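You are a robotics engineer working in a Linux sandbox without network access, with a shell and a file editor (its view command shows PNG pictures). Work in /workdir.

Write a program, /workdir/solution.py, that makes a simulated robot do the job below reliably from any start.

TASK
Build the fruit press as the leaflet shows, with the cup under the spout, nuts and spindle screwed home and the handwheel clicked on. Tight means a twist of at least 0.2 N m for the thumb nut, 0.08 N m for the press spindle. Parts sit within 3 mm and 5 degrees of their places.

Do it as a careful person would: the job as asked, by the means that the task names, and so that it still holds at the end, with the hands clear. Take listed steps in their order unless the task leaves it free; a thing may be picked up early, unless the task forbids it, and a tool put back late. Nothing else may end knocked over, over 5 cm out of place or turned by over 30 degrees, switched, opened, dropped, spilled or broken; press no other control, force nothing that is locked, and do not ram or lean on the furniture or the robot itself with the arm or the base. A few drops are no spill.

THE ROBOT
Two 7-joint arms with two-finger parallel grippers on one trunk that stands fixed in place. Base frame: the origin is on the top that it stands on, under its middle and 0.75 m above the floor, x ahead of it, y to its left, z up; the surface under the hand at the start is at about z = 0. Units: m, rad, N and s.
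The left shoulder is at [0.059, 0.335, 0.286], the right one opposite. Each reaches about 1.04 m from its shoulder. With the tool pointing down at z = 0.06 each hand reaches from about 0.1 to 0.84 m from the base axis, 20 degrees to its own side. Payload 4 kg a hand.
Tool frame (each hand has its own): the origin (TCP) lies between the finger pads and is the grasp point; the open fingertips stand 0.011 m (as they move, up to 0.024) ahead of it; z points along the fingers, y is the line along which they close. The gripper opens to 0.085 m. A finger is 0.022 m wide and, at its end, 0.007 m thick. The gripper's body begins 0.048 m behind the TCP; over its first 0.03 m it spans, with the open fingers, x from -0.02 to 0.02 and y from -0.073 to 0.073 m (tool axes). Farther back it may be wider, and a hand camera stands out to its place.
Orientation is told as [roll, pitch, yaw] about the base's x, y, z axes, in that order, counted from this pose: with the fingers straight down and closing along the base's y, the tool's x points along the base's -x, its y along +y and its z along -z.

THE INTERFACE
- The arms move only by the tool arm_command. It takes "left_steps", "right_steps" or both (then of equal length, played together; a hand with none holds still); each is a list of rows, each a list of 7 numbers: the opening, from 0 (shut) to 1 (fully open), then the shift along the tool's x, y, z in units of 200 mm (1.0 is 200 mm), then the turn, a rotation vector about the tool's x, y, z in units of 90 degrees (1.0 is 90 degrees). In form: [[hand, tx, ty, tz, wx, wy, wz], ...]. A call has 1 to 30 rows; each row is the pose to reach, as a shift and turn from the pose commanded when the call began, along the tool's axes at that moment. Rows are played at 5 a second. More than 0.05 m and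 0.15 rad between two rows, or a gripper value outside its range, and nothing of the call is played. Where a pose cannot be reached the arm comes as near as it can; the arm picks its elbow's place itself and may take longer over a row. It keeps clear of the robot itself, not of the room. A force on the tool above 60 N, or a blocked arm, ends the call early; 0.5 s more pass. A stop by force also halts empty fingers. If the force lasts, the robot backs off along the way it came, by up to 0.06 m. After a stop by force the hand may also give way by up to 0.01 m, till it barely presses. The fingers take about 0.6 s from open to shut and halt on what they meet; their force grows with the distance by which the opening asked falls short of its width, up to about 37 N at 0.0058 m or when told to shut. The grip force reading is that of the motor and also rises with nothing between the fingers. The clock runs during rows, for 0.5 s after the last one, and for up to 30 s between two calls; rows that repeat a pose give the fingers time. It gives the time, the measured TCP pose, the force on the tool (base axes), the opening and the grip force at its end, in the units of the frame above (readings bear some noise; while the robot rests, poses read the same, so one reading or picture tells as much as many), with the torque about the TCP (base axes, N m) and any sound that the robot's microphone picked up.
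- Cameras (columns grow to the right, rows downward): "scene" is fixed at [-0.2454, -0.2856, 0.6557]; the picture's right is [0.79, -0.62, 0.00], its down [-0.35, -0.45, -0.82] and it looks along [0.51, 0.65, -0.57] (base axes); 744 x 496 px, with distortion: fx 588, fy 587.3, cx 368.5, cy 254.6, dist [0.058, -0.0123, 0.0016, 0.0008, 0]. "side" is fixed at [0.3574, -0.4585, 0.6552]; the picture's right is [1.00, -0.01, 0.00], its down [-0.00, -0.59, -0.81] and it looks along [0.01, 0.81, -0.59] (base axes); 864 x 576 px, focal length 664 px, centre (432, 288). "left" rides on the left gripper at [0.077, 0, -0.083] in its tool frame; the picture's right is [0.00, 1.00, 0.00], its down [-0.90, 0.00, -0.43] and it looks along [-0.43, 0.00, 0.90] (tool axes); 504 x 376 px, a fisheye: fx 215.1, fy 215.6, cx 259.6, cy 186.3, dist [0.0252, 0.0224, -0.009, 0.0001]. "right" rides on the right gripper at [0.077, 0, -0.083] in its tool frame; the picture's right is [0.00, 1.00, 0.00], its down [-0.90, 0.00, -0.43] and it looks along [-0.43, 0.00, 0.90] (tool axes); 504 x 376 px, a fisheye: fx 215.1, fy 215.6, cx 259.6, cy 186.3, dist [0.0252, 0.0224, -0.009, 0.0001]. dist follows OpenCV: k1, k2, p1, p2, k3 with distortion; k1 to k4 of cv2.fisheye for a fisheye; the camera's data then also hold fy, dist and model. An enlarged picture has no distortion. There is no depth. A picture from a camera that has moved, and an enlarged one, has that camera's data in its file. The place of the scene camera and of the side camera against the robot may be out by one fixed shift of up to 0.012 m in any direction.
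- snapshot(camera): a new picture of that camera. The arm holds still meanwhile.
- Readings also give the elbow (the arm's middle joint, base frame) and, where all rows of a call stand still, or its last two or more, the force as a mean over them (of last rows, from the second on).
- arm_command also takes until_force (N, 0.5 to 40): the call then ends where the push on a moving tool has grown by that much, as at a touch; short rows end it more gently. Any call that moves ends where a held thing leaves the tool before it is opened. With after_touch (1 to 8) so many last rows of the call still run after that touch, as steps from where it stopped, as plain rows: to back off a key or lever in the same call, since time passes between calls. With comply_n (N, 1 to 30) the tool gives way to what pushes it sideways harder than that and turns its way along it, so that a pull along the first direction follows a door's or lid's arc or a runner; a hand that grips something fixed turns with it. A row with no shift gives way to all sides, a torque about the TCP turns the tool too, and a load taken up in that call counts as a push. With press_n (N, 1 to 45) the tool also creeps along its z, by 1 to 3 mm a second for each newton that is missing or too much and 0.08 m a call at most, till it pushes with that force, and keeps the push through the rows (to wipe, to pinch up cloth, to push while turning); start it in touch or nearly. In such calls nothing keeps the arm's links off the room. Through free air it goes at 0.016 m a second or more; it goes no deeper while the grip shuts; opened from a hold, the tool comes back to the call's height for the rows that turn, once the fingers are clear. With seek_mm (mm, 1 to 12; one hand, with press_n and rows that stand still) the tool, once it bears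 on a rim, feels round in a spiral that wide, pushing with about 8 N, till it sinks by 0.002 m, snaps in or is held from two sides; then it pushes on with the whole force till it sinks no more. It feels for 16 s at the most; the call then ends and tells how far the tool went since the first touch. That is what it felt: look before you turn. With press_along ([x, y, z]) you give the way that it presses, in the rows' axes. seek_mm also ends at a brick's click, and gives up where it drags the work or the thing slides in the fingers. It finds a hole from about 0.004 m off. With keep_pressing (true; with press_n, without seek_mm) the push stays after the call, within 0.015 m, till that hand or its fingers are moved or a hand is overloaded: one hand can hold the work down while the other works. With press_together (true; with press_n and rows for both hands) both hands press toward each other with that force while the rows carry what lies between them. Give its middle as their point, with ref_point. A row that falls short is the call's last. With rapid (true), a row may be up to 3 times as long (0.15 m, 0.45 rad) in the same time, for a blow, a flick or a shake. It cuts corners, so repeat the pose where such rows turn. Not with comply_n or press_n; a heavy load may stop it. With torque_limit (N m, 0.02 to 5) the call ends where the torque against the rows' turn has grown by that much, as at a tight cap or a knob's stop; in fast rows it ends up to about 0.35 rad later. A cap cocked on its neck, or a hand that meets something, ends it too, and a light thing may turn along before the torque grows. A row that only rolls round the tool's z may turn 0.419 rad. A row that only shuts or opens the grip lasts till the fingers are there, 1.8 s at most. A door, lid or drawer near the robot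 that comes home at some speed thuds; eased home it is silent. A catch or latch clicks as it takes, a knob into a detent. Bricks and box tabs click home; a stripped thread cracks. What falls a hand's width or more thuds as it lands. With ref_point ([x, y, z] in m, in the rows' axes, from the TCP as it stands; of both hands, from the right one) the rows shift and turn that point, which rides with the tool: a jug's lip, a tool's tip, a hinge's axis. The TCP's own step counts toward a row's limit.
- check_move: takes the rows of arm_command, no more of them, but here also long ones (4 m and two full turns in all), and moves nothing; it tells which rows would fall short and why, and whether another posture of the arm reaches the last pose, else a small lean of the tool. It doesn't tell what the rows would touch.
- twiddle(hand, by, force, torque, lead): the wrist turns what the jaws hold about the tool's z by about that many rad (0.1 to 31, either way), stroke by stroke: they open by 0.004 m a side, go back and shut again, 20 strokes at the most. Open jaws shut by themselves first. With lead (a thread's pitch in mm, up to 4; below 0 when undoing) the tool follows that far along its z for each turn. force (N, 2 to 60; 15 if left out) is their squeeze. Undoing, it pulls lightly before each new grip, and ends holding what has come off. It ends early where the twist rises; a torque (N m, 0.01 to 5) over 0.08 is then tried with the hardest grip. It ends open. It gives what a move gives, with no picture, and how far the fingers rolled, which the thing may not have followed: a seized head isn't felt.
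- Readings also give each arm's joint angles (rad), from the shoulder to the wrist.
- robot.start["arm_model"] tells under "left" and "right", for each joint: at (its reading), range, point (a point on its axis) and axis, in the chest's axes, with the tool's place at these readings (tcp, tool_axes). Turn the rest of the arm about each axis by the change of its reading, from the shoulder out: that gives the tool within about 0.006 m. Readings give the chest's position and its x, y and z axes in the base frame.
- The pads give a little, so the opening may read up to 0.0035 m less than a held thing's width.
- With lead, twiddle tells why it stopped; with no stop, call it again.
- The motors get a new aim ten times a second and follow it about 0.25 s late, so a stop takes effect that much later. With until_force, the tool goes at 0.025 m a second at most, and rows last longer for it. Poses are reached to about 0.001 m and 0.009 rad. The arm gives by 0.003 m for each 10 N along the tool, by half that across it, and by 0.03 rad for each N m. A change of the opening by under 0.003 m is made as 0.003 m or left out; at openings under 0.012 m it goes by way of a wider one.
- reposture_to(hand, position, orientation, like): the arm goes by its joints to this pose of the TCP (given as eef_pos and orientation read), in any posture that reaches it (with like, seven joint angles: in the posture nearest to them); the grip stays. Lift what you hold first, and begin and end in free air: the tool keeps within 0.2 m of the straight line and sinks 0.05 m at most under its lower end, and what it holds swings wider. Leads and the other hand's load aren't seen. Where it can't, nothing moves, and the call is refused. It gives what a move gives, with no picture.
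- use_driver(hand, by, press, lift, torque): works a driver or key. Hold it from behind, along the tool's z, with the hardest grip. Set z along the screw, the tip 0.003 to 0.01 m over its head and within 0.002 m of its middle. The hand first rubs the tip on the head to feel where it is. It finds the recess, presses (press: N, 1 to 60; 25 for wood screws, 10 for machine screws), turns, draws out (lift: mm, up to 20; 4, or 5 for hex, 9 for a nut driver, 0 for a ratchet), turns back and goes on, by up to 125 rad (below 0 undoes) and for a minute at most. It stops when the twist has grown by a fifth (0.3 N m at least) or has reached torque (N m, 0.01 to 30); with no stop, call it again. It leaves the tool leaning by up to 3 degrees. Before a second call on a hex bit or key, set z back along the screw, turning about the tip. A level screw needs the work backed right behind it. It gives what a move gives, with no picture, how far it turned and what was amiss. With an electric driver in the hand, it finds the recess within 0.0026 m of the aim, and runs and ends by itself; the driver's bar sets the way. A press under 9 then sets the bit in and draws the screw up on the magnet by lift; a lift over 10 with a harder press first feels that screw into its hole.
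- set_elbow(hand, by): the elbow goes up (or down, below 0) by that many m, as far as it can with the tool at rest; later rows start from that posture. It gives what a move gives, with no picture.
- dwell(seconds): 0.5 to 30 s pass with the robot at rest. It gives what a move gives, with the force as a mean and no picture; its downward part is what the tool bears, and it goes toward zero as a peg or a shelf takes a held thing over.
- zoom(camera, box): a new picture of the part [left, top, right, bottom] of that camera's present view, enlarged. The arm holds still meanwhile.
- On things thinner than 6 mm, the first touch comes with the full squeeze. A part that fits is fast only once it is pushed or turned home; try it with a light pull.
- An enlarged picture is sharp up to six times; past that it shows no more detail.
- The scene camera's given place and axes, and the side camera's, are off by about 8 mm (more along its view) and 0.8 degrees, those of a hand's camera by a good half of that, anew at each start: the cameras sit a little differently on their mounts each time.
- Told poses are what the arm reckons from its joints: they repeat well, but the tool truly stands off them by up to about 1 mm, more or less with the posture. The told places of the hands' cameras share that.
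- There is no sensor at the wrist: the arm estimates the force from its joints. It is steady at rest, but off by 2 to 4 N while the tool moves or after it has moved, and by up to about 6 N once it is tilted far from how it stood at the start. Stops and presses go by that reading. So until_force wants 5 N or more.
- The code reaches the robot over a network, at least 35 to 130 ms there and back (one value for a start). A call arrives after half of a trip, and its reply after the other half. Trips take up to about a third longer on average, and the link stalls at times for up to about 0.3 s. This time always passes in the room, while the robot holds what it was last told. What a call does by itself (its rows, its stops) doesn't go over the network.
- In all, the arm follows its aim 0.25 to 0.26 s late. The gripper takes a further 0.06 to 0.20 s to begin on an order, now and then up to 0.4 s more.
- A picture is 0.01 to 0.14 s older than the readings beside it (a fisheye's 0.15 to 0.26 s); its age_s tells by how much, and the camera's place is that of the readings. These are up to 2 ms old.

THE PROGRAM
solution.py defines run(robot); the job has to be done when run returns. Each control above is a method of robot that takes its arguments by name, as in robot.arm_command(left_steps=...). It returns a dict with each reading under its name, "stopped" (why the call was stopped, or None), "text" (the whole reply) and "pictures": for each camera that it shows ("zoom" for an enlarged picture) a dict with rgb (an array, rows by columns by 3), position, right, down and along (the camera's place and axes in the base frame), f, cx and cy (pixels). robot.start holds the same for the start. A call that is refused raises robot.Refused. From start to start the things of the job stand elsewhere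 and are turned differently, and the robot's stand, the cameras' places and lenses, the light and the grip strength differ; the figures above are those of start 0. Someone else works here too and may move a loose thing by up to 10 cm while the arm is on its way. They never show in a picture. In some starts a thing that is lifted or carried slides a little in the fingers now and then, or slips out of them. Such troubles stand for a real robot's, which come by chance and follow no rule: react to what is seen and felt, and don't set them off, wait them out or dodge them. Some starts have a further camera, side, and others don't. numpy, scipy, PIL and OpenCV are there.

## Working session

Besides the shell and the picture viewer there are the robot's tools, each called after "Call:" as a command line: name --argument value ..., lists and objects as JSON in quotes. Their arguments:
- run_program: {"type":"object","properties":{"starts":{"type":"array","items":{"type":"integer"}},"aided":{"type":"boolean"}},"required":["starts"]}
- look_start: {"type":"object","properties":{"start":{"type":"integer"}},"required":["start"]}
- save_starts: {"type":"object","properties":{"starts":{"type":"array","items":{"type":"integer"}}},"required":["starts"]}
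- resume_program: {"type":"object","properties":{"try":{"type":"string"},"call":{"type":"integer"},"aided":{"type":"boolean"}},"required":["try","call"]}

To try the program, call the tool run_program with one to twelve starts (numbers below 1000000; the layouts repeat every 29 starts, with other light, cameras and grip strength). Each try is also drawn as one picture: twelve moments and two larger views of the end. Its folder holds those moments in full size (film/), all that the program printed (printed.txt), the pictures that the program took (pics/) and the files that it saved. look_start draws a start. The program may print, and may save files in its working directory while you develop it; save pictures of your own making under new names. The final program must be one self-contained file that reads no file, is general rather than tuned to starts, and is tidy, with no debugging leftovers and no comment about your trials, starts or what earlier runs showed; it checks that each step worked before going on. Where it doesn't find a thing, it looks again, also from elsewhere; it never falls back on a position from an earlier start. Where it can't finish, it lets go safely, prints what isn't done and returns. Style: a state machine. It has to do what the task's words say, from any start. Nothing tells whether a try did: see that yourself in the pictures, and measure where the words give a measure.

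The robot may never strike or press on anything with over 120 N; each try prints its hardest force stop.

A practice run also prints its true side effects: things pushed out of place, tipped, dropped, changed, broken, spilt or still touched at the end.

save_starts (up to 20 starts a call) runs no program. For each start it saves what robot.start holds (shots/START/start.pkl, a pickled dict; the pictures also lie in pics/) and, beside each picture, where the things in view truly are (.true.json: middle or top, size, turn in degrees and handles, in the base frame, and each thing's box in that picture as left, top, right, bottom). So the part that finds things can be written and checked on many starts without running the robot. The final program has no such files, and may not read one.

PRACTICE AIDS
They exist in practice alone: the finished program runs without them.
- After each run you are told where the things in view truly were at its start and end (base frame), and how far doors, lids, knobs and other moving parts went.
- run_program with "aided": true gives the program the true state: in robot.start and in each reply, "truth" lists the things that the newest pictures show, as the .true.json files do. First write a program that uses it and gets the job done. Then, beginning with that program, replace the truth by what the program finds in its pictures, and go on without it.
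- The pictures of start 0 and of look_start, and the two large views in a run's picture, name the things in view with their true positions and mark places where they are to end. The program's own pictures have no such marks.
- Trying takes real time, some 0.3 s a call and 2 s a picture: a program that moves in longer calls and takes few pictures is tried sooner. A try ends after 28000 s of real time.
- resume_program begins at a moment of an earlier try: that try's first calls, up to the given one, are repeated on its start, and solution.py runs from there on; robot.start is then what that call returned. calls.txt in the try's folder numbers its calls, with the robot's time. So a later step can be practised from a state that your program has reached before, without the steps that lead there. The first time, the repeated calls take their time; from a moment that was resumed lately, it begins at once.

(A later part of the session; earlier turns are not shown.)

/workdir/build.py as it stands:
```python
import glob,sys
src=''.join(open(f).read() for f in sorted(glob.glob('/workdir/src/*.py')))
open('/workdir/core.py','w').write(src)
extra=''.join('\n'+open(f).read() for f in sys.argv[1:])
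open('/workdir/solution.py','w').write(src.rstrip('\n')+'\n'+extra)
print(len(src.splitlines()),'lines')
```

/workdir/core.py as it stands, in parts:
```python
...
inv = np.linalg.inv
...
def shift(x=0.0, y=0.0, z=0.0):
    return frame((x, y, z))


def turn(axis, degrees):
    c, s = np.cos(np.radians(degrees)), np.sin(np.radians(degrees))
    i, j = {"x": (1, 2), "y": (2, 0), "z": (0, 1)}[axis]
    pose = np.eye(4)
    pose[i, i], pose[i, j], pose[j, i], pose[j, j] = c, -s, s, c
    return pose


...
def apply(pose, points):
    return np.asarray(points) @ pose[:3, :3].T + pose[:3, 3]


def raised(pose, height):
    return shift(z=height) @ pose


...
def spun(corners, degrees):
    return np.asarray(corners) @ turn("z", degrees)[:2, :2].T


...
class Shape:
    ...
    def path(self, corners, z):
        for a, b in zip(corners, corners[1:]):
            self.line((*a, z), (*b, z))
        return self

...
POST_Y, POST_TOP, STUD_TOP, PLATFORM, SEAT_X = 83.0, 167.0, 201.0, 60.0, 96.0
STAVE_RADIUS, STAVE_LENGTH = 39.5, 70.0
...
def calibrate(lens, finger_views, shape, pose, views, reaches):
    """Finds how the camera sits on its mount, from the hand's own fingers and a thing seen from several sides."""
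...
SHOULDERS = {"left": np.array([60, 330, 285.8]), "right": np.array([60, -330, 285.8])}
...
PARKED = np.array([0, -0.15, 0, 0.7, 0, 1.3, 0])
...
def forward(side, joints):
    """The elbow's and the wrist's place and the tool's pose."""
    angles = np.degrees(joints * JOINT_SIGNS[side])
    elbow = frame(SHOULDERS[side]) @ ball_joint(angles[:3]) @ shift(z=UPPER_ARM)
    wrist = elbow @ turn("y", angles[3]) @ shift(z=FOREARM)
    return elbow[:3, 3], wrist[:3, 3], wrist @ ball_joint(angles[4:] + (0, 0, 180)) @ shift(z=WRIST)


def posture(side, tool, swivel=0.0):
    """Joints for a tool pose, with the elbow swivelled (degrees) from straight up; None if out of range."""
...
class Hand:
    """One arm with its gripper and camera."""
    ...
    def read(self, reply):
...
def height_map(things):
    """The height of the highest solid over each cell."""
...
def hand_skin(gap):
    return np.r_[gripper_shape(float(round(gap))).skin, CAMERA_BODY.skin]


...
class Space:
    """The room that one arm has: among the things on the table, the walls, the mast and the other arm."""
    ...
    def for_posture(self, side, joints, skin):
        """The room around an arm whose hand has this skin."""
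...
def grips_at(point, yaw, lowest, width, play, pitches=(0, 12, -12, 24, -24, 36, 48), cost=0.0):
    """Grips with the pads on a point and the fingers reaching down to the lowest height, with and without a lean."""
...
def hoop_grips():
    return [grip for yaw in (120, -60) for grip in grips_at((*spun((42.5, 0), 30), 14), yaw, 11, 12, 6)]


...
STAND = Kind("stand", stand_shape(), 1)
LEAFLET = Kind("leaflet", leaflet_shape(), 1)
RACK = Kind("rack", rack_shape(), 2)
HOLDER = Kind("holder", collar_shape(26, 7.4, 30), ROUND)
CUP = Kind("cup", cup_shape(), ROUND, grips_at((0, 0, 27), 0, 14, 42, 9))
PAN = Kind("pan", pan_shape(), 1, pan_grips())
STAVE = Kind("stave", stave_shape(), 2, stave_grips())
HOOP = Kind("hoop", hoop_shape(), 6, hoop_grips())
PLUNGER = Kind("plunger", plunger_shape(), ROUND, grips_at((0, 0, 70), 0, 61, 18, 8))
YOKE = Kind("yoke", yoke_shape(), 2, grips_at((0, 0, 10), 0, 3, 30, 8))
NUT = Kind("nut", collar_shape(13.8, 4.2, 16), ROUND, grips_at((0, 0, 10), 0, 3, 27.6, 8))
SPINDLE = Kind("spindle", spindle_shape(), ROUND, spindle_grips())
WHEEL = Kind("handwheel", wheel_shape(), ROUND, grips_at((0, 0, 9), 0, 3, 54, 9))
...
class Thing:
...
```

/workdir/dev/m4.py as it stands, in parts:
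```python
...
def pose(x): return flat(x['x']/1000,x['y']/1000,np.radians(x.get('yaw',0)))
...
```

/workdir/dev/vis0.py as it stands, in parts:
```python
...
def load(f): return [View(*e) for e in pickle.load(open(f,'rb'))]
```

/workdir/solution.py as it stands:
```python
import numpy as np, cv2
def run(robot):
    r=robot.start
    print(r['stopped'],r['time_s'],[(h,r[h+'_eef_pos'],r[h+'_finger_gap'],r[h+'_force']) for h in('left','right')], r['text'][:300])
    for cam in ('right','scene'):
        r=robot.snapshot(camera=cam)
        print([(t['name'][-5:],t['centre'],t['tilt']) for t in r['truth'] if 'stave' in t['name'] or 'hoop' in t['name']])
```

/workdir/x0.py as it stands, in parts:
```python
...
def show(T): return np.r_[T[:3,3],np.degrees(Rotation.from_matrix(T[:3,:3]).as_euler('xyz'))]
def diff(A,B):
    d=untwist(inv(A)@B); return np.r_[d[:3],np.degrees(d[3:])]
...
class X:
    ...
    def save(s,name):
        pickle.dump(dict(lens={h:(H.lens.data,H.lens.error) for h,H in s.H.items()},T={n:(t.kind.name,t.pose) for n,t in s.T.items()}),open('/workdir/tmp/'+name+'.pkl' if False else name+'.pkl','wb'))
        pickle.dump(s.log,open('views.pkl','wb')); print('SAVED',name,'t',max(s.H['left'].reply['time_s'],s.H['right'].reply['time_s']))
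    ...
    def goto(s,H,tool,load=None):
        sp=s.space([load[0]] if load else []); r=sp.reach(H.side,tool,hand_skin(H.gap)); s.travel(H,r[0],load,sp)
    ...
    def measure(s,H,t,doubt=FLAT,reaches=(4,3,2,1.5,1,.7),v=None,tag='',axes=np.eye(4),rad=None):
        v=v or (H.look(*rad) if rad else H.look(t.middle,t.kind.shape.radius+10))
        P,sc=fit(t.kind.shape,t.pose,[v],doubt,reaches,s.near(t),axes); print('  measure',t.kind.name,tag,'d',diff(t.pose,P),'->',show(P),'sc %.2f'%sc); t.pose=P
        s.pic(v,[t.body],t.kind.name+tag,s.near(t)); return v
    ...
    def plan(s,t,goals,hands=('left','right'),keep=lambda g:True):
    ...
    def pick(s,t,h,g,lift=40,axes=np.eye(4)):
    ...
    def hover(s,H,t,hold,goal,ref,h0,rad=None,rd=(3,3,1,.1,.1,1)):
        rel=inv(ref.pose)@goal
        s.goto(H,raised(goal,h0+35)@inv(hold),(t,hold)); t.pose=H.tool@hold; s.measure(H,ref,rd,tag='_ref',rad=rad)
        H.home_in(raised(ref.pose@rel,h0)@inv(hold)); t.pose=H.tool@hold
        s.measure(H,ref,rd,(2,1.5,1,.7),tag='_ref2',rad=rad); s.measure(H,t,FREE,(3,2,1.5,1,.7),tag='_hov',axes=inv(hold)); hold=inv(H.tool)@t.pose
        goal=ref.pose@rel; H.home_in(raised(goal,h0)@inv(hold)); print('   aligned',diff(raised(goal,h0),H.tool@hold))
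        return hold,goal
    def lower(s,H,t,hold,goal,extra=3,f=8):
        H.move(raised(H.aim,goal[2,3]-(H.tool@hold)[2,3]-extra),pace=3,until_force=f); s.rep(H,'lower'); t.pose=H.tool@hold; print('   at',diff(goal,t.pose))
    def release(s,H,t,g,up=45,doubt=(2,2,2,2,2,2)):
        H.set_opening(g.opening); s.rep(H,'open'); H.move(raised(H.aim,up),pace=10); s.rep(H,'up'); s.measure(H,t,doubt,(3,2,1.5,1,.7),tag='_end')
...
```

View /workdir/tmp/m.png

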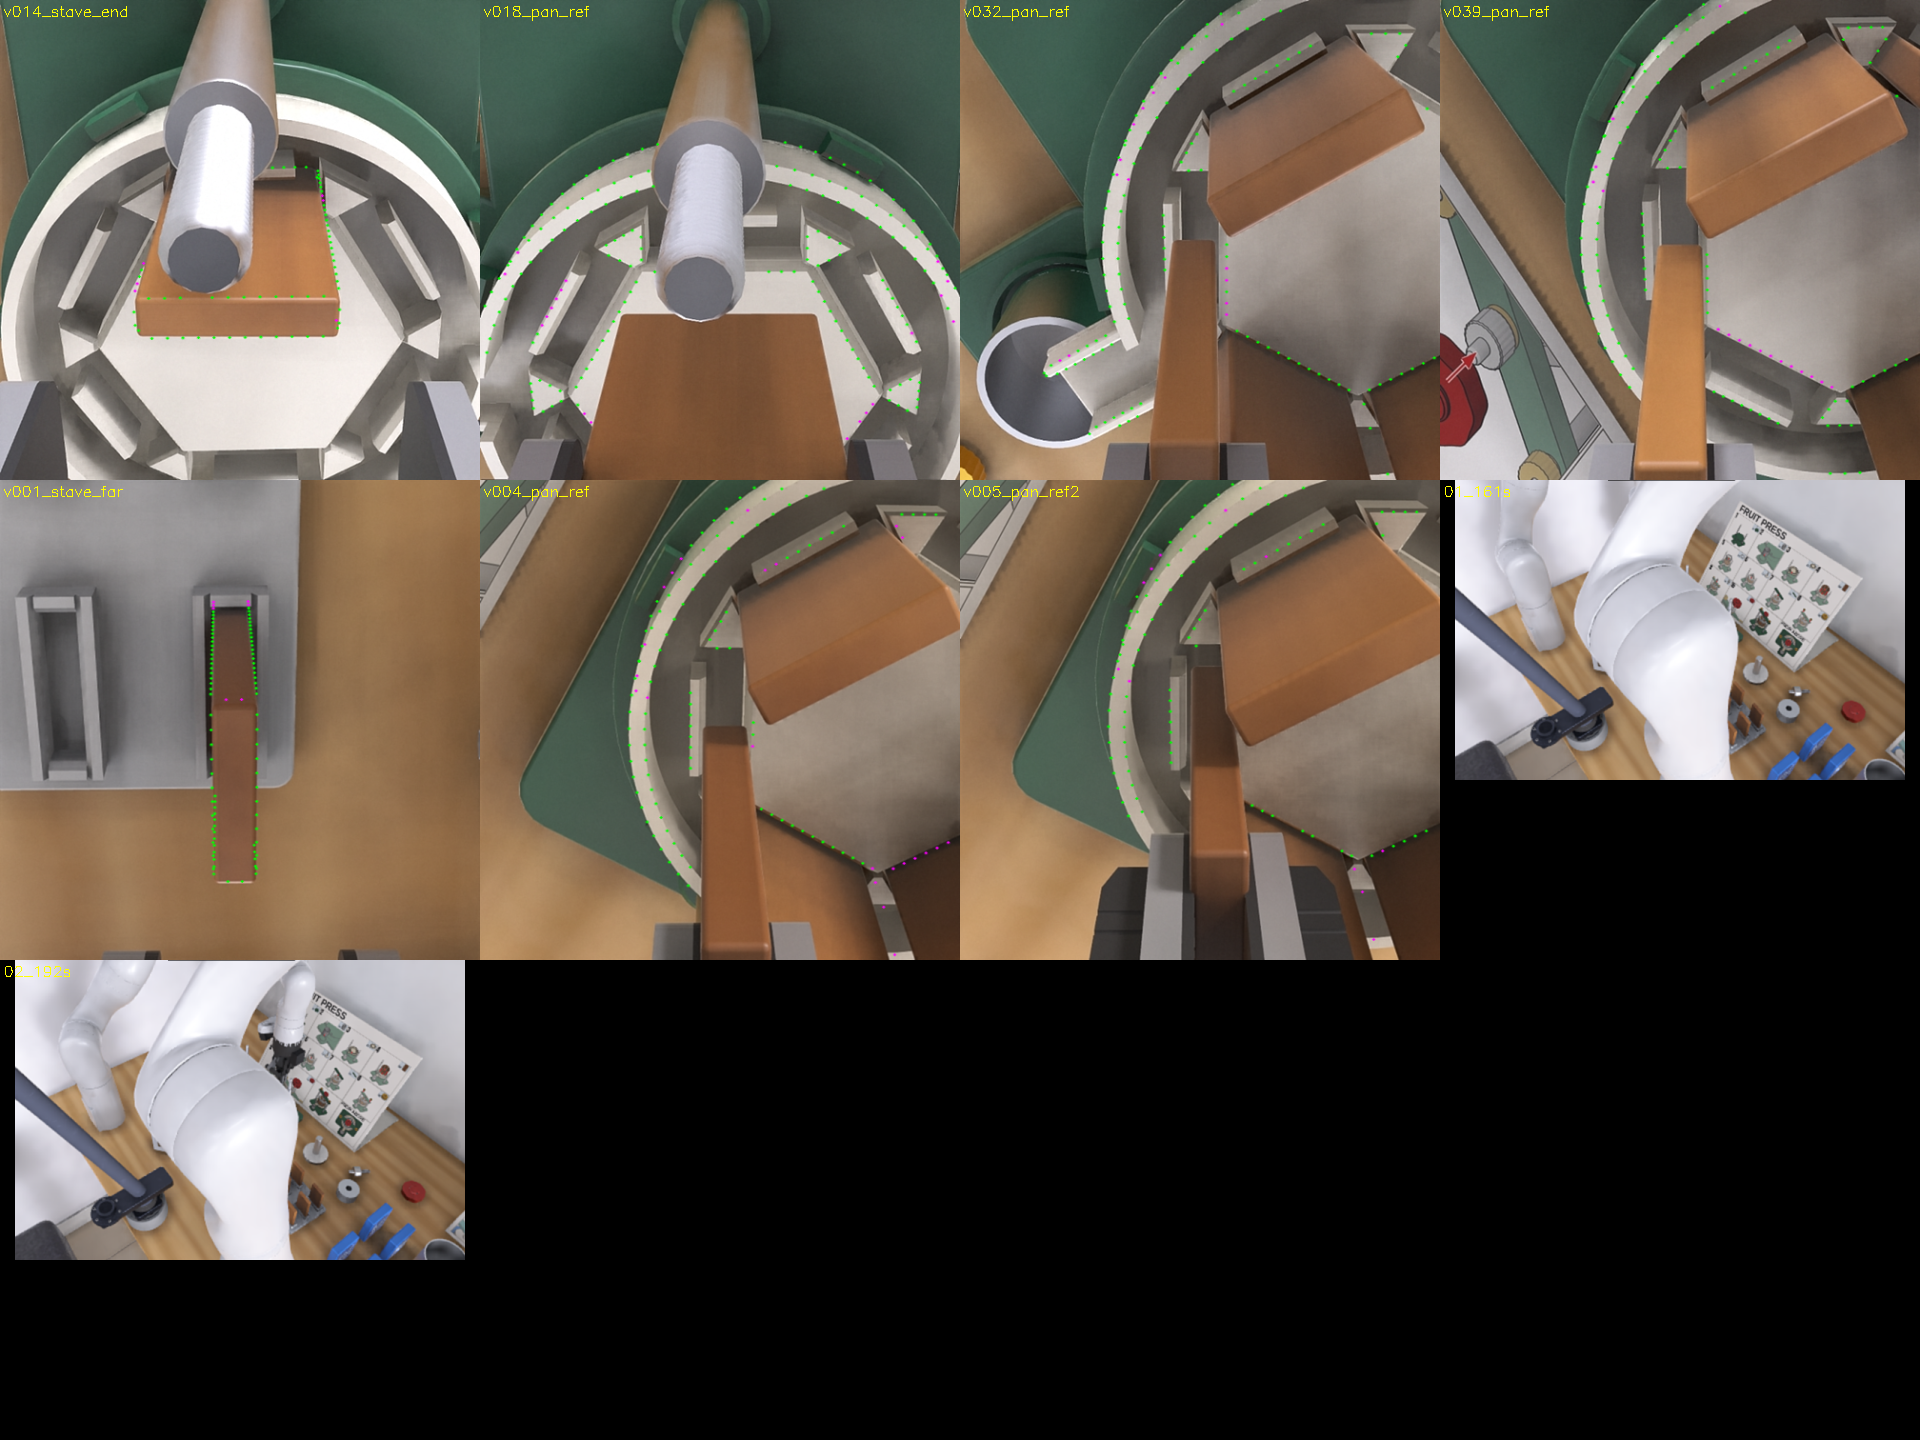

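```bash
cd /workdir && cat > dev/t3.py <<'EOF'
import sys; sys.path.insert(0,'/workdir')
exec(open('/workdir/core.py').read()); exec(open('/workdir/x0.py').read())
L=pickle.load(open('/workdir/runs/013_start5/views.pkl','rb'))
K={k.name:k for k in (STAND,LEAFLET,RACK,HOLDER,CUP,PAN,STAVE,HOOP,PLUNGER,YOKE,NUT,SPINDLE,WHEEL)}
def case(L,i,j,name,side):
    A,B=L[i][1]['tool'],L[j][1]['tool'] if isinstance(j,int) else j
    T={n:Thing(K[k],p) for n,(k,p) in L[i][3].items()}; hold=inv(A)@T[name].pose
    sp=Space(height_map([t.body for n,t in T.items() if n!=name]),np.array([[0,1,500.],[1,0,720]]),{h:PARKED for h in SHOULDERS})
    skin=np.r_[hand_skin(8),apply(hold,T[name].kind.shape.skin)]
    a,b=posture(side,A),posture(side,B); print(a,b)
    for u in np.linspace(0,1,21):
        q=a+(b-a)*u; P=forward(side,q)[2]; print(round(u,2),show(P@hold),sp.for_posture(side,q,skin))
print([(k,l[0]) for k,l in enumerate(L)])
case(L,2,3,'stave5','right')
EOF
python3 dev/t3.py
```

```text
[(0, 'stave_far'), (1, 'stave_near'), (2, 'stave_held'), (3, 'pan_ref'), (4, 'pan_ref2'), (5, 'stave_hov'), (6, 'stave_end'), (7, 'hoop_far'), (8, 'hoop_near'), (9, 'hoop_held'), (10, 'hoopheld'), (11, 'pan_ref'), (12, 'pan_ref2'), (13, 'hoop_hov'), (14, 'hooplow'), (15, 'hoop_end')]
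[ 0.32  0.16 -0.    2.2  -0.01  0.77  1.17] [ 0.81  0.76 -0.    1.08  0.01  1.3  -1.79]
0.0 [ 333.3  -237.85   91.52    0.18   -0.37  -94.78] 29.0
0.05 [ 347.85 -225.23   95.16    0.14   -0.38 -101.86] 29.0
0.1 [ 361.75 -211.92   98.58    0.11   -0.4  -108.93] 29.0
0.15 [ 374.96 -197.97  101.78    0.08   -0.42 -116.01] 29.0
0.2 [ 387.44 -183.4   104.75    0.06   -0.45 -123.09] 29.0
0.25 [ 399.18 -168.26  107.5     0.05   -0.47 -130.17] 29.0
0.3 [ 410.14 -152.59  110.02    0.05   -0.5  -137.25] 29.0
0.35 [ 420.31 -136.43  112.31    0.06   -0.52 -144.34] 29.0
0.4 [ 429.64 -119.83  114.37    0.08   -0.53 -151.43] 29.0
0.45 [ 438.14 -102.83  116.21    0.09   -0.54 -158.51] 29.0
0.5 [ 445.76  -85.48  117.82    0.12   -0.54 -165.6 ] 29.0
0.55 [ 452.51  -67.84  119.19    0.14   -0.52 -172.7 ] 25.0
0.6 [ 458.36  -49.95  120.34    0.16   -0.5  -179.79] 15.0
0.65 [463.3  -31.86 121.26   0.17  -0.47 173.12] 6.0
0.7 [467.32 -13.63 121.96   0.18  -0.44 166.02] -5.2
0.75 [470.41   4.7  122.42   0.18  -0.39 158.92] 6.0
0.8 [472.57  23.07 122.67   0.17  -0.34 151.82] -1.4000000000000001
0.85 [473.79  41.43 122.68   0.15  -0.29 144.71] -2.8000000000000003
0.9 [474.07  59.72 122.48   0.11  -0.24 137.61] -2.8000000000000003
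0.95 [473.41  77.91 122.06   0.06  -0.2  130.5 ] -3.6
1.0 [471.81  95.92 121.42   0.    -0.15 123.39] 2.0
```

```bash
cd /workdir && cat > x1.py <<'EOF'
def run(robot):
    s=X(robot,'/workdir/runs/012_start5/s3_4.pkl'); T=s.T
    call=Hand.call; last=[None]
    def spy(self,control,**a):
        st=call(self,control,**a)
        if control=='reposture_to' or abs(self.tool[2,3]-spy.z)>15 or st:
            r=robot.snapshot(camera='side'); now=sorted((t['centre'],t['tilt']) for t in r['truth'] if 'stave' in t['name'] and t['centre'][1]<.045 and t['centre'][1]>-.15)
            print('      *',self.side,control,self.reply['time_s'],show(self.tool)[:3],self.gap,st,now)
        spy.z=self.tool[2,3]
        return st
    spy.z=0; Hand.call=spy
    print([(t['centre'],t['tilt']) for t in robot.snapshot(camera='side')['truth'] if 'stave' in t['name']])
    try:
        S=T['stand']; P=T['pan']
        t=T['stave5']; goal=P.pose@turn('z',-150)@shift(STAVE_RADIUS,0,4)@turn('z',90)
        h,g,goal=s.plan(t,[goal],hands=('right',)); H,hold=s.pick(t,h,g,lift=80)
        hold,goal=s.hover(H,t,hold,goal,P,22,rad=(apply(goal,(0,0,10)),55),rd=(3,3,1,.2,.2,1)); s.lower(H,t,hold,goal); s.release(H,t,g); print(diff(goal,t.pose)); s.save(f's3_5')
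        s.goto(H,raised(H.tool,100))
    finally: s.save('end')
EOF
python3 build.py x0.py x1.py
```

```text
839 lines
```

Call:
resume_program --try "012_start5" --call 284 --aided true

```text
start 5: the program ran to its end; ended at 522 s after 53 calls; force stops 0; side effects: none; picture: runs/015_start5/film.png
truly, at the start (base frame, m): press stand middle [0.407, 0.072, 0.101], turned -87.0 degrees; juice cup middle [0.194, 0.294, 0.02], turned -131.0 degrees; juice pan middle [0.447, 0.364, 0.012], turned 140.0 degrees; oak stave middle [0.262, -0.158, 0.047], turned -95.0 degrees; oak stave middle [0.256, -0.23, 0.047], turned -95.0 degrees; oak stave middle [0.302, -0.162, 0.047], turned -95.0 degrees; oak stave middle [0.296, -0.233, 0.047], turned -95.0 degrees; oak stave middle [0.342, -0.165, 0.047], turned -95.0 degrees; oak stave middle [0.336, -0.237, 0.047], turned -95.0 degrees; basket hoop middle [0.158, 0.15, 0.008], turned -81.0 degrees; press plunger middle [0.447, -0.131, 0.039], turned -91.0 degrees; press yoke middle [0.154, -0.106, 0.01], turned -109.0 degrees; thumb nut middle [0.164, 0.04, 0.008], turned -141.0 degrees; thumb nut middle [0.269, 0.036, 0.008], turned 114.0 degrees; press spindle middle [0.493, -0.244, 0.014], turned -35.0 degrees; handwheel middle [0.56, -0.362, 0.009], turned 116.0 degrees
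truly, at the end (base frame, m): press stand middle [0.407, 0.072, 0.101], turned -87.0 degrees; juice cup middle [0.342, 0.068, 0.033], turned -68.0 degrees; juice pan middle [0.424, 0.072, 0.072], turned -87.0 degrees; oak stave middle [0.343, -0.092, 0.004], turned -43.0 degrees; oak stave middle [0.402, 0.092, 0.099], turned 63.0 degrees; oak stave middle [0.435, 0.114, 0.099], turned -177.0 degrees; oak stave middle [0.473, 0.055, 0.099], turned -117.0 degrees; oak stave middle [0.404, 0.051, 0.099], turned -58.0 degrees; oak stave middle [0.471, 0.095, 0.099], turned 123.0 degrees; basket hoop middle [0.158, 0.15, 0.008], turned -81.0 degrees; press plunger middle [0.447, -0.131, 0.039], turned -91.0 degrees; press yoke middle [0.154, -0.106, 0.01], turned -109.0 degrees; thumb nut middle [0.164, 0.04, 0.008], turned -141.0 degrees; thumb nut middle [0.269, 0.036, 0.008], turned 114.0 degrees; press spindle middle [0.493, -0.244, 0.014], turned -35.0 degrees; handwheel middle [0.56, -0.362, 0.009], turned 116.0 degrees
97   11.79   -0.01   -0.    -94.3 ] sc 0.94
      * right arm_command 484.9 [ 333.7 -236.1   87.3] 21.7 None [([0.343, -0.092, 0.004], 90)]
   down stop  F [ 0.5 -0.6  3.6] gap 21.7 aim-err [-0.04 -0.22 -0.04  0.18  0.12 -0.04] z 87.3 {} | 
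   shut stop  F [ 0.3 -0.6  3.5] gap 8.0 aim-err [-0.14 -0.21  0.06  0.12  0.12 -0.04] z 87.2 {} | 
      * right arm_command 489.2 [ 333.9 -235.9  167.8] 8.0 None [([0.343, -0.092, 0.004], 90)]
   lift stop  F [-0.5 -0.7 -0.8] gap 8.0 aim-err [ 0.17 -0.04 -0.55  0.12  0.12 -0.04] z 167.8 {} | 
  measure stave _held d [ 2.04 -0.8  -1.42  0.21 -0.87 -0.82] -> [ 333.49 -237.65   90.97    0.21   -0.87  -95.12] sc 0.97
   in hand [ 1.77 -0.13 -0.87  0.32 -0.87 -1.04]
      * right reposture_to 494.9 [472.7 -70.8 267.4] 8.0 None [([0.343, -0.092, 0.004], 90), ([0.473, -0.071, 0.228], 0)]
      * right reposture_to 500.0 [472.   95.3 358. ] 8.0 None [([0.343, -0.092, 0.004], 90)]
      * right arm_command 502.3 [471.8  94.4 198.1] 8.0 None [([0.343, -0.092, 0.004], 90)]
  travel right 0 1 plan 0.2s dq 0.01
  measure pan _ref d [ 1.89  0.64 -0.48  0.02 -0.   -0.16] -> [ 437.18   73.18   59.77    0.03    0.07 -176.89] sc 0.83
      * right arm_command 504.1 [470.4  94.2 163. ] 8.0 None [([0.343, -0.092, 0.004], 90)]
  measure pan _ref2 d [-0.24  0.01 -0.46  0.01 -0.01 -0.09] -> [ 437.42   73.18   59.32    0.04    0.06 -176.98] sc 0.90
  measure stave _hov d [-0.18 -0.8   0.   -1.07  0.12  1.07] -> [470.99  95.02  85.65  -1.05   0.18 124.02] sc 0.96
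   aligned [-0.31 -0.2  -0.    0.19  0.    0.01]
      * right arm_command 514.5 [470.6  94.7 138.5] 8.0 None [([0.343, -0.092, 0.004], 90)]
   lower stop  F [-0.6  0.3  3.7] gap 8.0 aim-err [-0.26  0.01 -1.44 -0.15 -0.26  0.02] z 138.5 {} | 
   at [ 0.61  0.1  -1.7   0.08 -0.11 -0.05]
   open stop  F [-0.8 -1.5  1.5] gap 22.0 aim-err [-0.26  0.13 -0.04 -0.04 -0.09 -0.03] z 137.1 {} | 
      * right arm_command 518.0 [470.6  94.7 181.9] 22.0 None [([0.343, -0.092, 0.004], 90)]
   up stop  F [ 0.3 -0.8  0.2] gap 22.0 aim-err [-0.29 -0.01  0.16 -0.04 -0.09 -0.03] z 181.9 {} | 
  measure stave _end d [-0.35  0.58 -0.01  0.08 -0.46  0.18] -> [469.83  94.56  61.63   0.12  -0.51 123.15] sc 0.97
[ 0.26  0.68 -1.71  0.15 -0.58  0.12]
SAVED s3_5 t 518.0
      * right arm_command 519.6 [470.5  94.6 231.7] 22.0 None [([0.343, -0.092, 0.004], 90)]
      * right reposture_to 520.9 [470.8  95.1 282.2] 22.0 None [([0.343, -0.092, 0.004], 90)]
  travel right 50 1 plan 0.0s dq 0.03
SAVED end t 522.2
```

```bash
cd /workdir && grep -e '\*' -e '^\[(' runs/015_start5/printed.txt | cut -c1-250
```

```text
[([0.343, -0.092, 0.004], 90), ([0.403, 0.093, 0.099], 0), ([0.437, 0.115, 0.099], 0), ([0.474, 0.057, 0.099], 0), ([0.405, 0.053, 0.099], 0), ([0.336, -0.237, 0.047], 0)]
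      * left reposture_to 465.0 [458.4 330.3 885.1] 22.0 None [([0.343, -0.092, 0.004], 90)]
      * right reposture_to 471.0 [ 555.5 -248.6  495.7] 21.7 None [([0.343, -0.092, 0.004], 90)]
      * right reposture_to 473.8 [ 335.6 -237.2  167.5] 21.7 None [([0.343, -0.092, 0.004], 90)]
      * right arm_command 476.7 [ 333.8 -236.2  112.7] 21.7 None [([0.343, -0.092, 0.004], 90)]
      * right arm_command 484.9 [ 333.7 -236.1   87.3] 21.7 None [([0.343, -0.092, 0.004], 90)]
      * right arm_command 489.2 [ 333.9 -235.9  167.8] 8.0 None [([0.343, -0.092, 0.004], 90)]
      * right reposture_to 494.9 [472.7 -70.8 267.4] 8.0 None [([0.343, -0.092, 0.004], 90), ([0.473, -0.071, 0.228], 0)]
      * right reposture_to 500.0 [472.   95.3 358. ] 8.0 None [([0.343, -0.092, 0.004], 90)]
      * right arm_command 502.3 [471.8  94.4 198.1] 8.0 None [([0.343, -0.092, 0.004], 90)]
      * right arm_command 504.1 [470.4  94.2 163. ] 8.0 None [([0.343, -0.092, 0.004], 90)]
      * right arm_command 514.5 [470.6  94.7 138.5] 8.0 None [([0.343, -0.092, 0.004], 90)]
      * right arm_command 518.0 [470.6  94.7 181.9] 22.0 None [([0.343, -0.092, 0.004], 90)]
      * right arm_command 519.6 [470.5  94.6 231.7] 22.0 None [([0.343, -0.092, 0.004], 90)]
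      * right reposture_to 520.9 [470.8  95.1 282.2] 22.0 None [([0.343, -0.092, 0.004], 90)]
```

```bash
cd /workdir
python3 - <<'EOF'
s=open('src/f_parts.py').read()
s=s.replace("grips_at((*spun((42.5, 0), 30), 14), yaw, 11, 12, 6)","grips_at((*spun((42.5, 0), 30), 13), yaw, 6, 12, 5)")
open('src/f_parts.py','w').write(s)
s=open('x0.py').read()
s=s.replace("t.pose=H.tool@hold; s.measure(H,ref,rd,tag='_ref',rad=rad)","t.pose=H.tool@hold; assert H.gap>1.5,'slipped'; s.measure(H,ref,rd,tag='_ref',rad=rad)")
open('x0.py','w').write(s)
EOF
cat > x1.py <<'EOF'
def run(robot):
    s=X(robot); T=s.T
    try:
        s.calibrate('left'); s.calibrate('right'); S=T['stand']; P=T['pan']
        def do(n,goal,ref,h0,rad,lift=40,extra=3,**k):
            t=T[n]; h,g,goal=s.plan(t,[goal],**k); H,hold=s.pick(t,h,g,lift)
            hold,goal=s.hover(H,t,hold,goal,ref,h0,rad=(apply(goal,(0,0,rad[0])),rad[1])); s.lower(H,t,hold,goal,extra); s.release(H,t,g); print('RESULT',n,diff(goal,t.pose)); s.save('s_'+n)
        do('cup',S.pose@shift(SEAT_X,0,14),S,10,(20,70))
        do('pan',S.pose@shift(0,0,PLATFORM),S,14,(0,100))
        for k,az in enumerate((90,-90,30,-30,150,-150)): do(f'stave{k}',P.pose@turn('z',az)@shift(STAVE_RADIUS,0,4)@turn('z',90),P,22,(10,55),80)
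        do('hoop',P.pose@shift(z=62),P,18,(-30,80))
        do('plunger',P.pose@shift(z=16),T['hoop'],68,(62,60))
        do('yoke',S.pose@shift(z=POST_TOP)@turn('z',90),S,40,(0,130))
    finally: s.save('end')
EOF
python3 build.py x0.py x1.py
```

```text
839 lines
```

Call:
run_program --starts '[34]' --aided true

```text
start 34: the program ran to its end; ended at 688 s after 426 calls; force stops 0; side effects: none; picture: runs/016_start34/film.png
truly, at the start (base frame, m): press stand middle [0.407, 0.072, 0.101], turned -87.0 degrees; juice cup middle [0.194, 0.294, 0.02], turned -131.0 degrees; juice pan middle [0.447, 0.364, 0.012], turned 140.0 degrees; oak stave middle [0.262, -0.158, 0.047], turned -95.0 degrees; oak stave middle [0.256, -0.23, 0.047], turned -95.0 degrees; oak stave middle [0.302, -0.162, 0.047], turned -95.0 degrees; oak stave middle [0.296, -0.233, 0.047], turned -95.0 degrees; oak stave middle [0.342, -0.165, 0.047], turned -95.0 degrees; oak stave middle [0.336, -0.237, 0.047], turned -95.0 degrees; basket hoop middle [0.158, 0.15, 0.008], turned -81.0 degrees; press plunger middle [0.447, -0.131, 0.039], turned -91.0 degrees; press yoke middle [0.154, -0.106, 0.01], turned -109.0 degrees; thumb nut middle [0.164, 0.04, 0.008], turned -141.0 degrees; thumb nut middle [0.269, 0.036, 0.008], turned 114.0 degrees; press spindle middle [0.493, -0.244, 0.014], turned -35.0 degrees; handwheel middle [0.56, -0.362, 0.009], turned 116.0 degrees
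truly, at the end (base frame, m): press stand middle [0.407, 0.072, 0.101], turned -87.0 degrees; juice cup middle [0.342, 0.07, 0.033], turned -69.0 degrees; juice pan middle [0.426, 0.074, 0.072], turned -86.0 degrees; oak stave middle [0.441, 0.035, 0.099], turned 4.0 degrees; oak stave middle [0.402, 0.092, 0.099], turned 63.0 degrees; oak stave middle [0.435, 0.115, 0.099], turned -176.0 degrees; oak stave middle [0.475, 0.057, 0.099], turned -117.0 degrees; oak stave middle [0.406, 0.052, 0.099], turned -56.0 degrees; oak stave middle [0.472, 0.097, 0.099], turned -57.0 degrees; basket hoop middle [0.438, 0.074, 0.129], turned 33.0 degrees; press plunger middle [0.439, 0.074, 0.115], turned 153.0 degrees; press yoke middle [0.437, 0.073, 0.176], turned 93.0 degrees; thumb nut middle [0.164, 0.04, 0.008], turned -141.0 degrees; thumb nut middle [0.269, 0.036, 0.008], turned 114.0 degrees; press spindle middle [0.493, -0.244, 0.014], turned -35.0 degrees; handwheel middle [0.56, -0.362, 0.009], turned 116.0 degrees
 0.09  0.14  0.05 -0.1   0.  ] -> [ 437.98   73.82  143.81   -0.15   -0.1  -116.42] sc 0.95
   aligned [ 0.96  0.16 -0.52  0.16 -0.16 -0.03]
   lower stop  F [0.1 1.9 5.6] gap 18.1 aim-err [-0.24  0.52 -1.4  -0.03 -0.06 -0.06] z 159.6 {} | 
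   at [ 0.52  0.49 -0.83  0.05 -0.1  -0.03]
   open stop  F [0.7 1.9 2.4] gap 34.0 aim-err [-0.15  0.47 -1.4  -0.03 -0.06 -0.06] z 159.6 {} | 
   up stop  F [-1.6  0.5 -0.1] gap 34.0 aim-err [ 0.08 -0.2   0.5  -0.03 -0.06 -0.06] z 202.7 {} | 
  measure plunger _end d [-0.52 -0.18 -0.16 -0.11  0.28  0.  ] -> [ 438.26   74.01   74.65   -0.03    0.19 -116.2 ] sc 0.87
RESULT plunger [ 0.    0.31 -0.99 -0.06  0.18 -0.03]
SAVED s_plunger t 629.7
plan yoke left cost 0.0 pitch 0 w 30 room 26.534360613179782 29.0 0.7s
  travel left 50 1 plan 0.2s dq 0.01
  measure yoke _far d [ 0.53 -0.17 -0.91  0.    0.   -0.29] -> [ 154.34 -105.55   -0.91    0.      0.     70.71] sc 0.83
  measure yoke _near d [ 0.03  0.1  -0.12  0.   -0.01 -0.03] -> [ 154.25 -105.49   -1.03    0.     -0.     70.67] sc 0.90
   down stop  F [0.4 2.1 1.5] gap 46.0 aim-err [-0.17 -0.16  0.53  0.06 -0.21  0.14] z 24.5 {} | 
   shut stop  F [-1.1  1.9  2.1] gap 30.0 aim-err [-0.01 -0.32 -0.47  0.17 -0.16  0.15] z 25.5 {} | 
   lift stop  F [-1.3  0.  -0.3] gap 30.0 aim-err [-0.27 -0.44  0.22  0.06 -0.21  0.14] z 64.8 {} | 
  measure yoke _held d [-0.01 -0.87 -0.55  0.05 -0.1  -0.08] -> [ 155.23 -105.55   37.73    0.16   -0.16   70.6 ] sc 0.89
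   in hand [ 0.11 -0.13 -0.78  0.05  0.01  0.24]
  travel left 50 1 plan 0.3s dq 0.02
  measure stand _ref d [ 0.5   0.67  0.19 -0.01 -0.   -0.31] -> [ 437.19   73.46    1.31   -0.12    0.19 -176.86] sc 0.88
  measure stand _ref2 d [ 0.    0.04 -0.27 -0.01  0.01 -0.03] -> [ 437.19   73.42    1.04   -0.14    0.19 -176.89] sc 0.90
  measure yoke _hov d [ 0.    0.01  0.33  0.05 -0.37 -0.09] -> [436.85  73.35 208.96   0.21  -0.64 -87.34] sc 0.87
   aligned [ 0.39 -0.24 -0.88 -0.38  0.2  -0.05]
   lower stop  F [-0.4  2.1 -1.2] gap 30.0 aim-err [0.16 0.15 0.22 0.09 0.1  0.06] z 192.2 {} | 
   at [-0.12 -0.11 -2.58 -0.38  0.03 -0.05]
   open stop  F [-2.3  1.2  0.3] gap 45.6 aim-err [ 0.06  0.34 -0.28  0.09  0.1   0.06] z 192.7 {} | 
   up stop  F [-0.8  0.7  1.3] gap 45.6 aim-err [ 0.27  0.15 -0.08  0.09  0.1   0.06] z 237.5 {} | 
  measure yoke _end d [ 0.14  0.23 -0.52 -0.01 -0.18  0.11] -> [436.78  72.99 164.93  -0.19  -0.02 -86.83] sc 0.94
RESULT yoke [ 0.02  0.12 -3.11 -0.39 -0.15  0.06]
SAVED s_yoke t 687.6
SAVED end t 687.6
```

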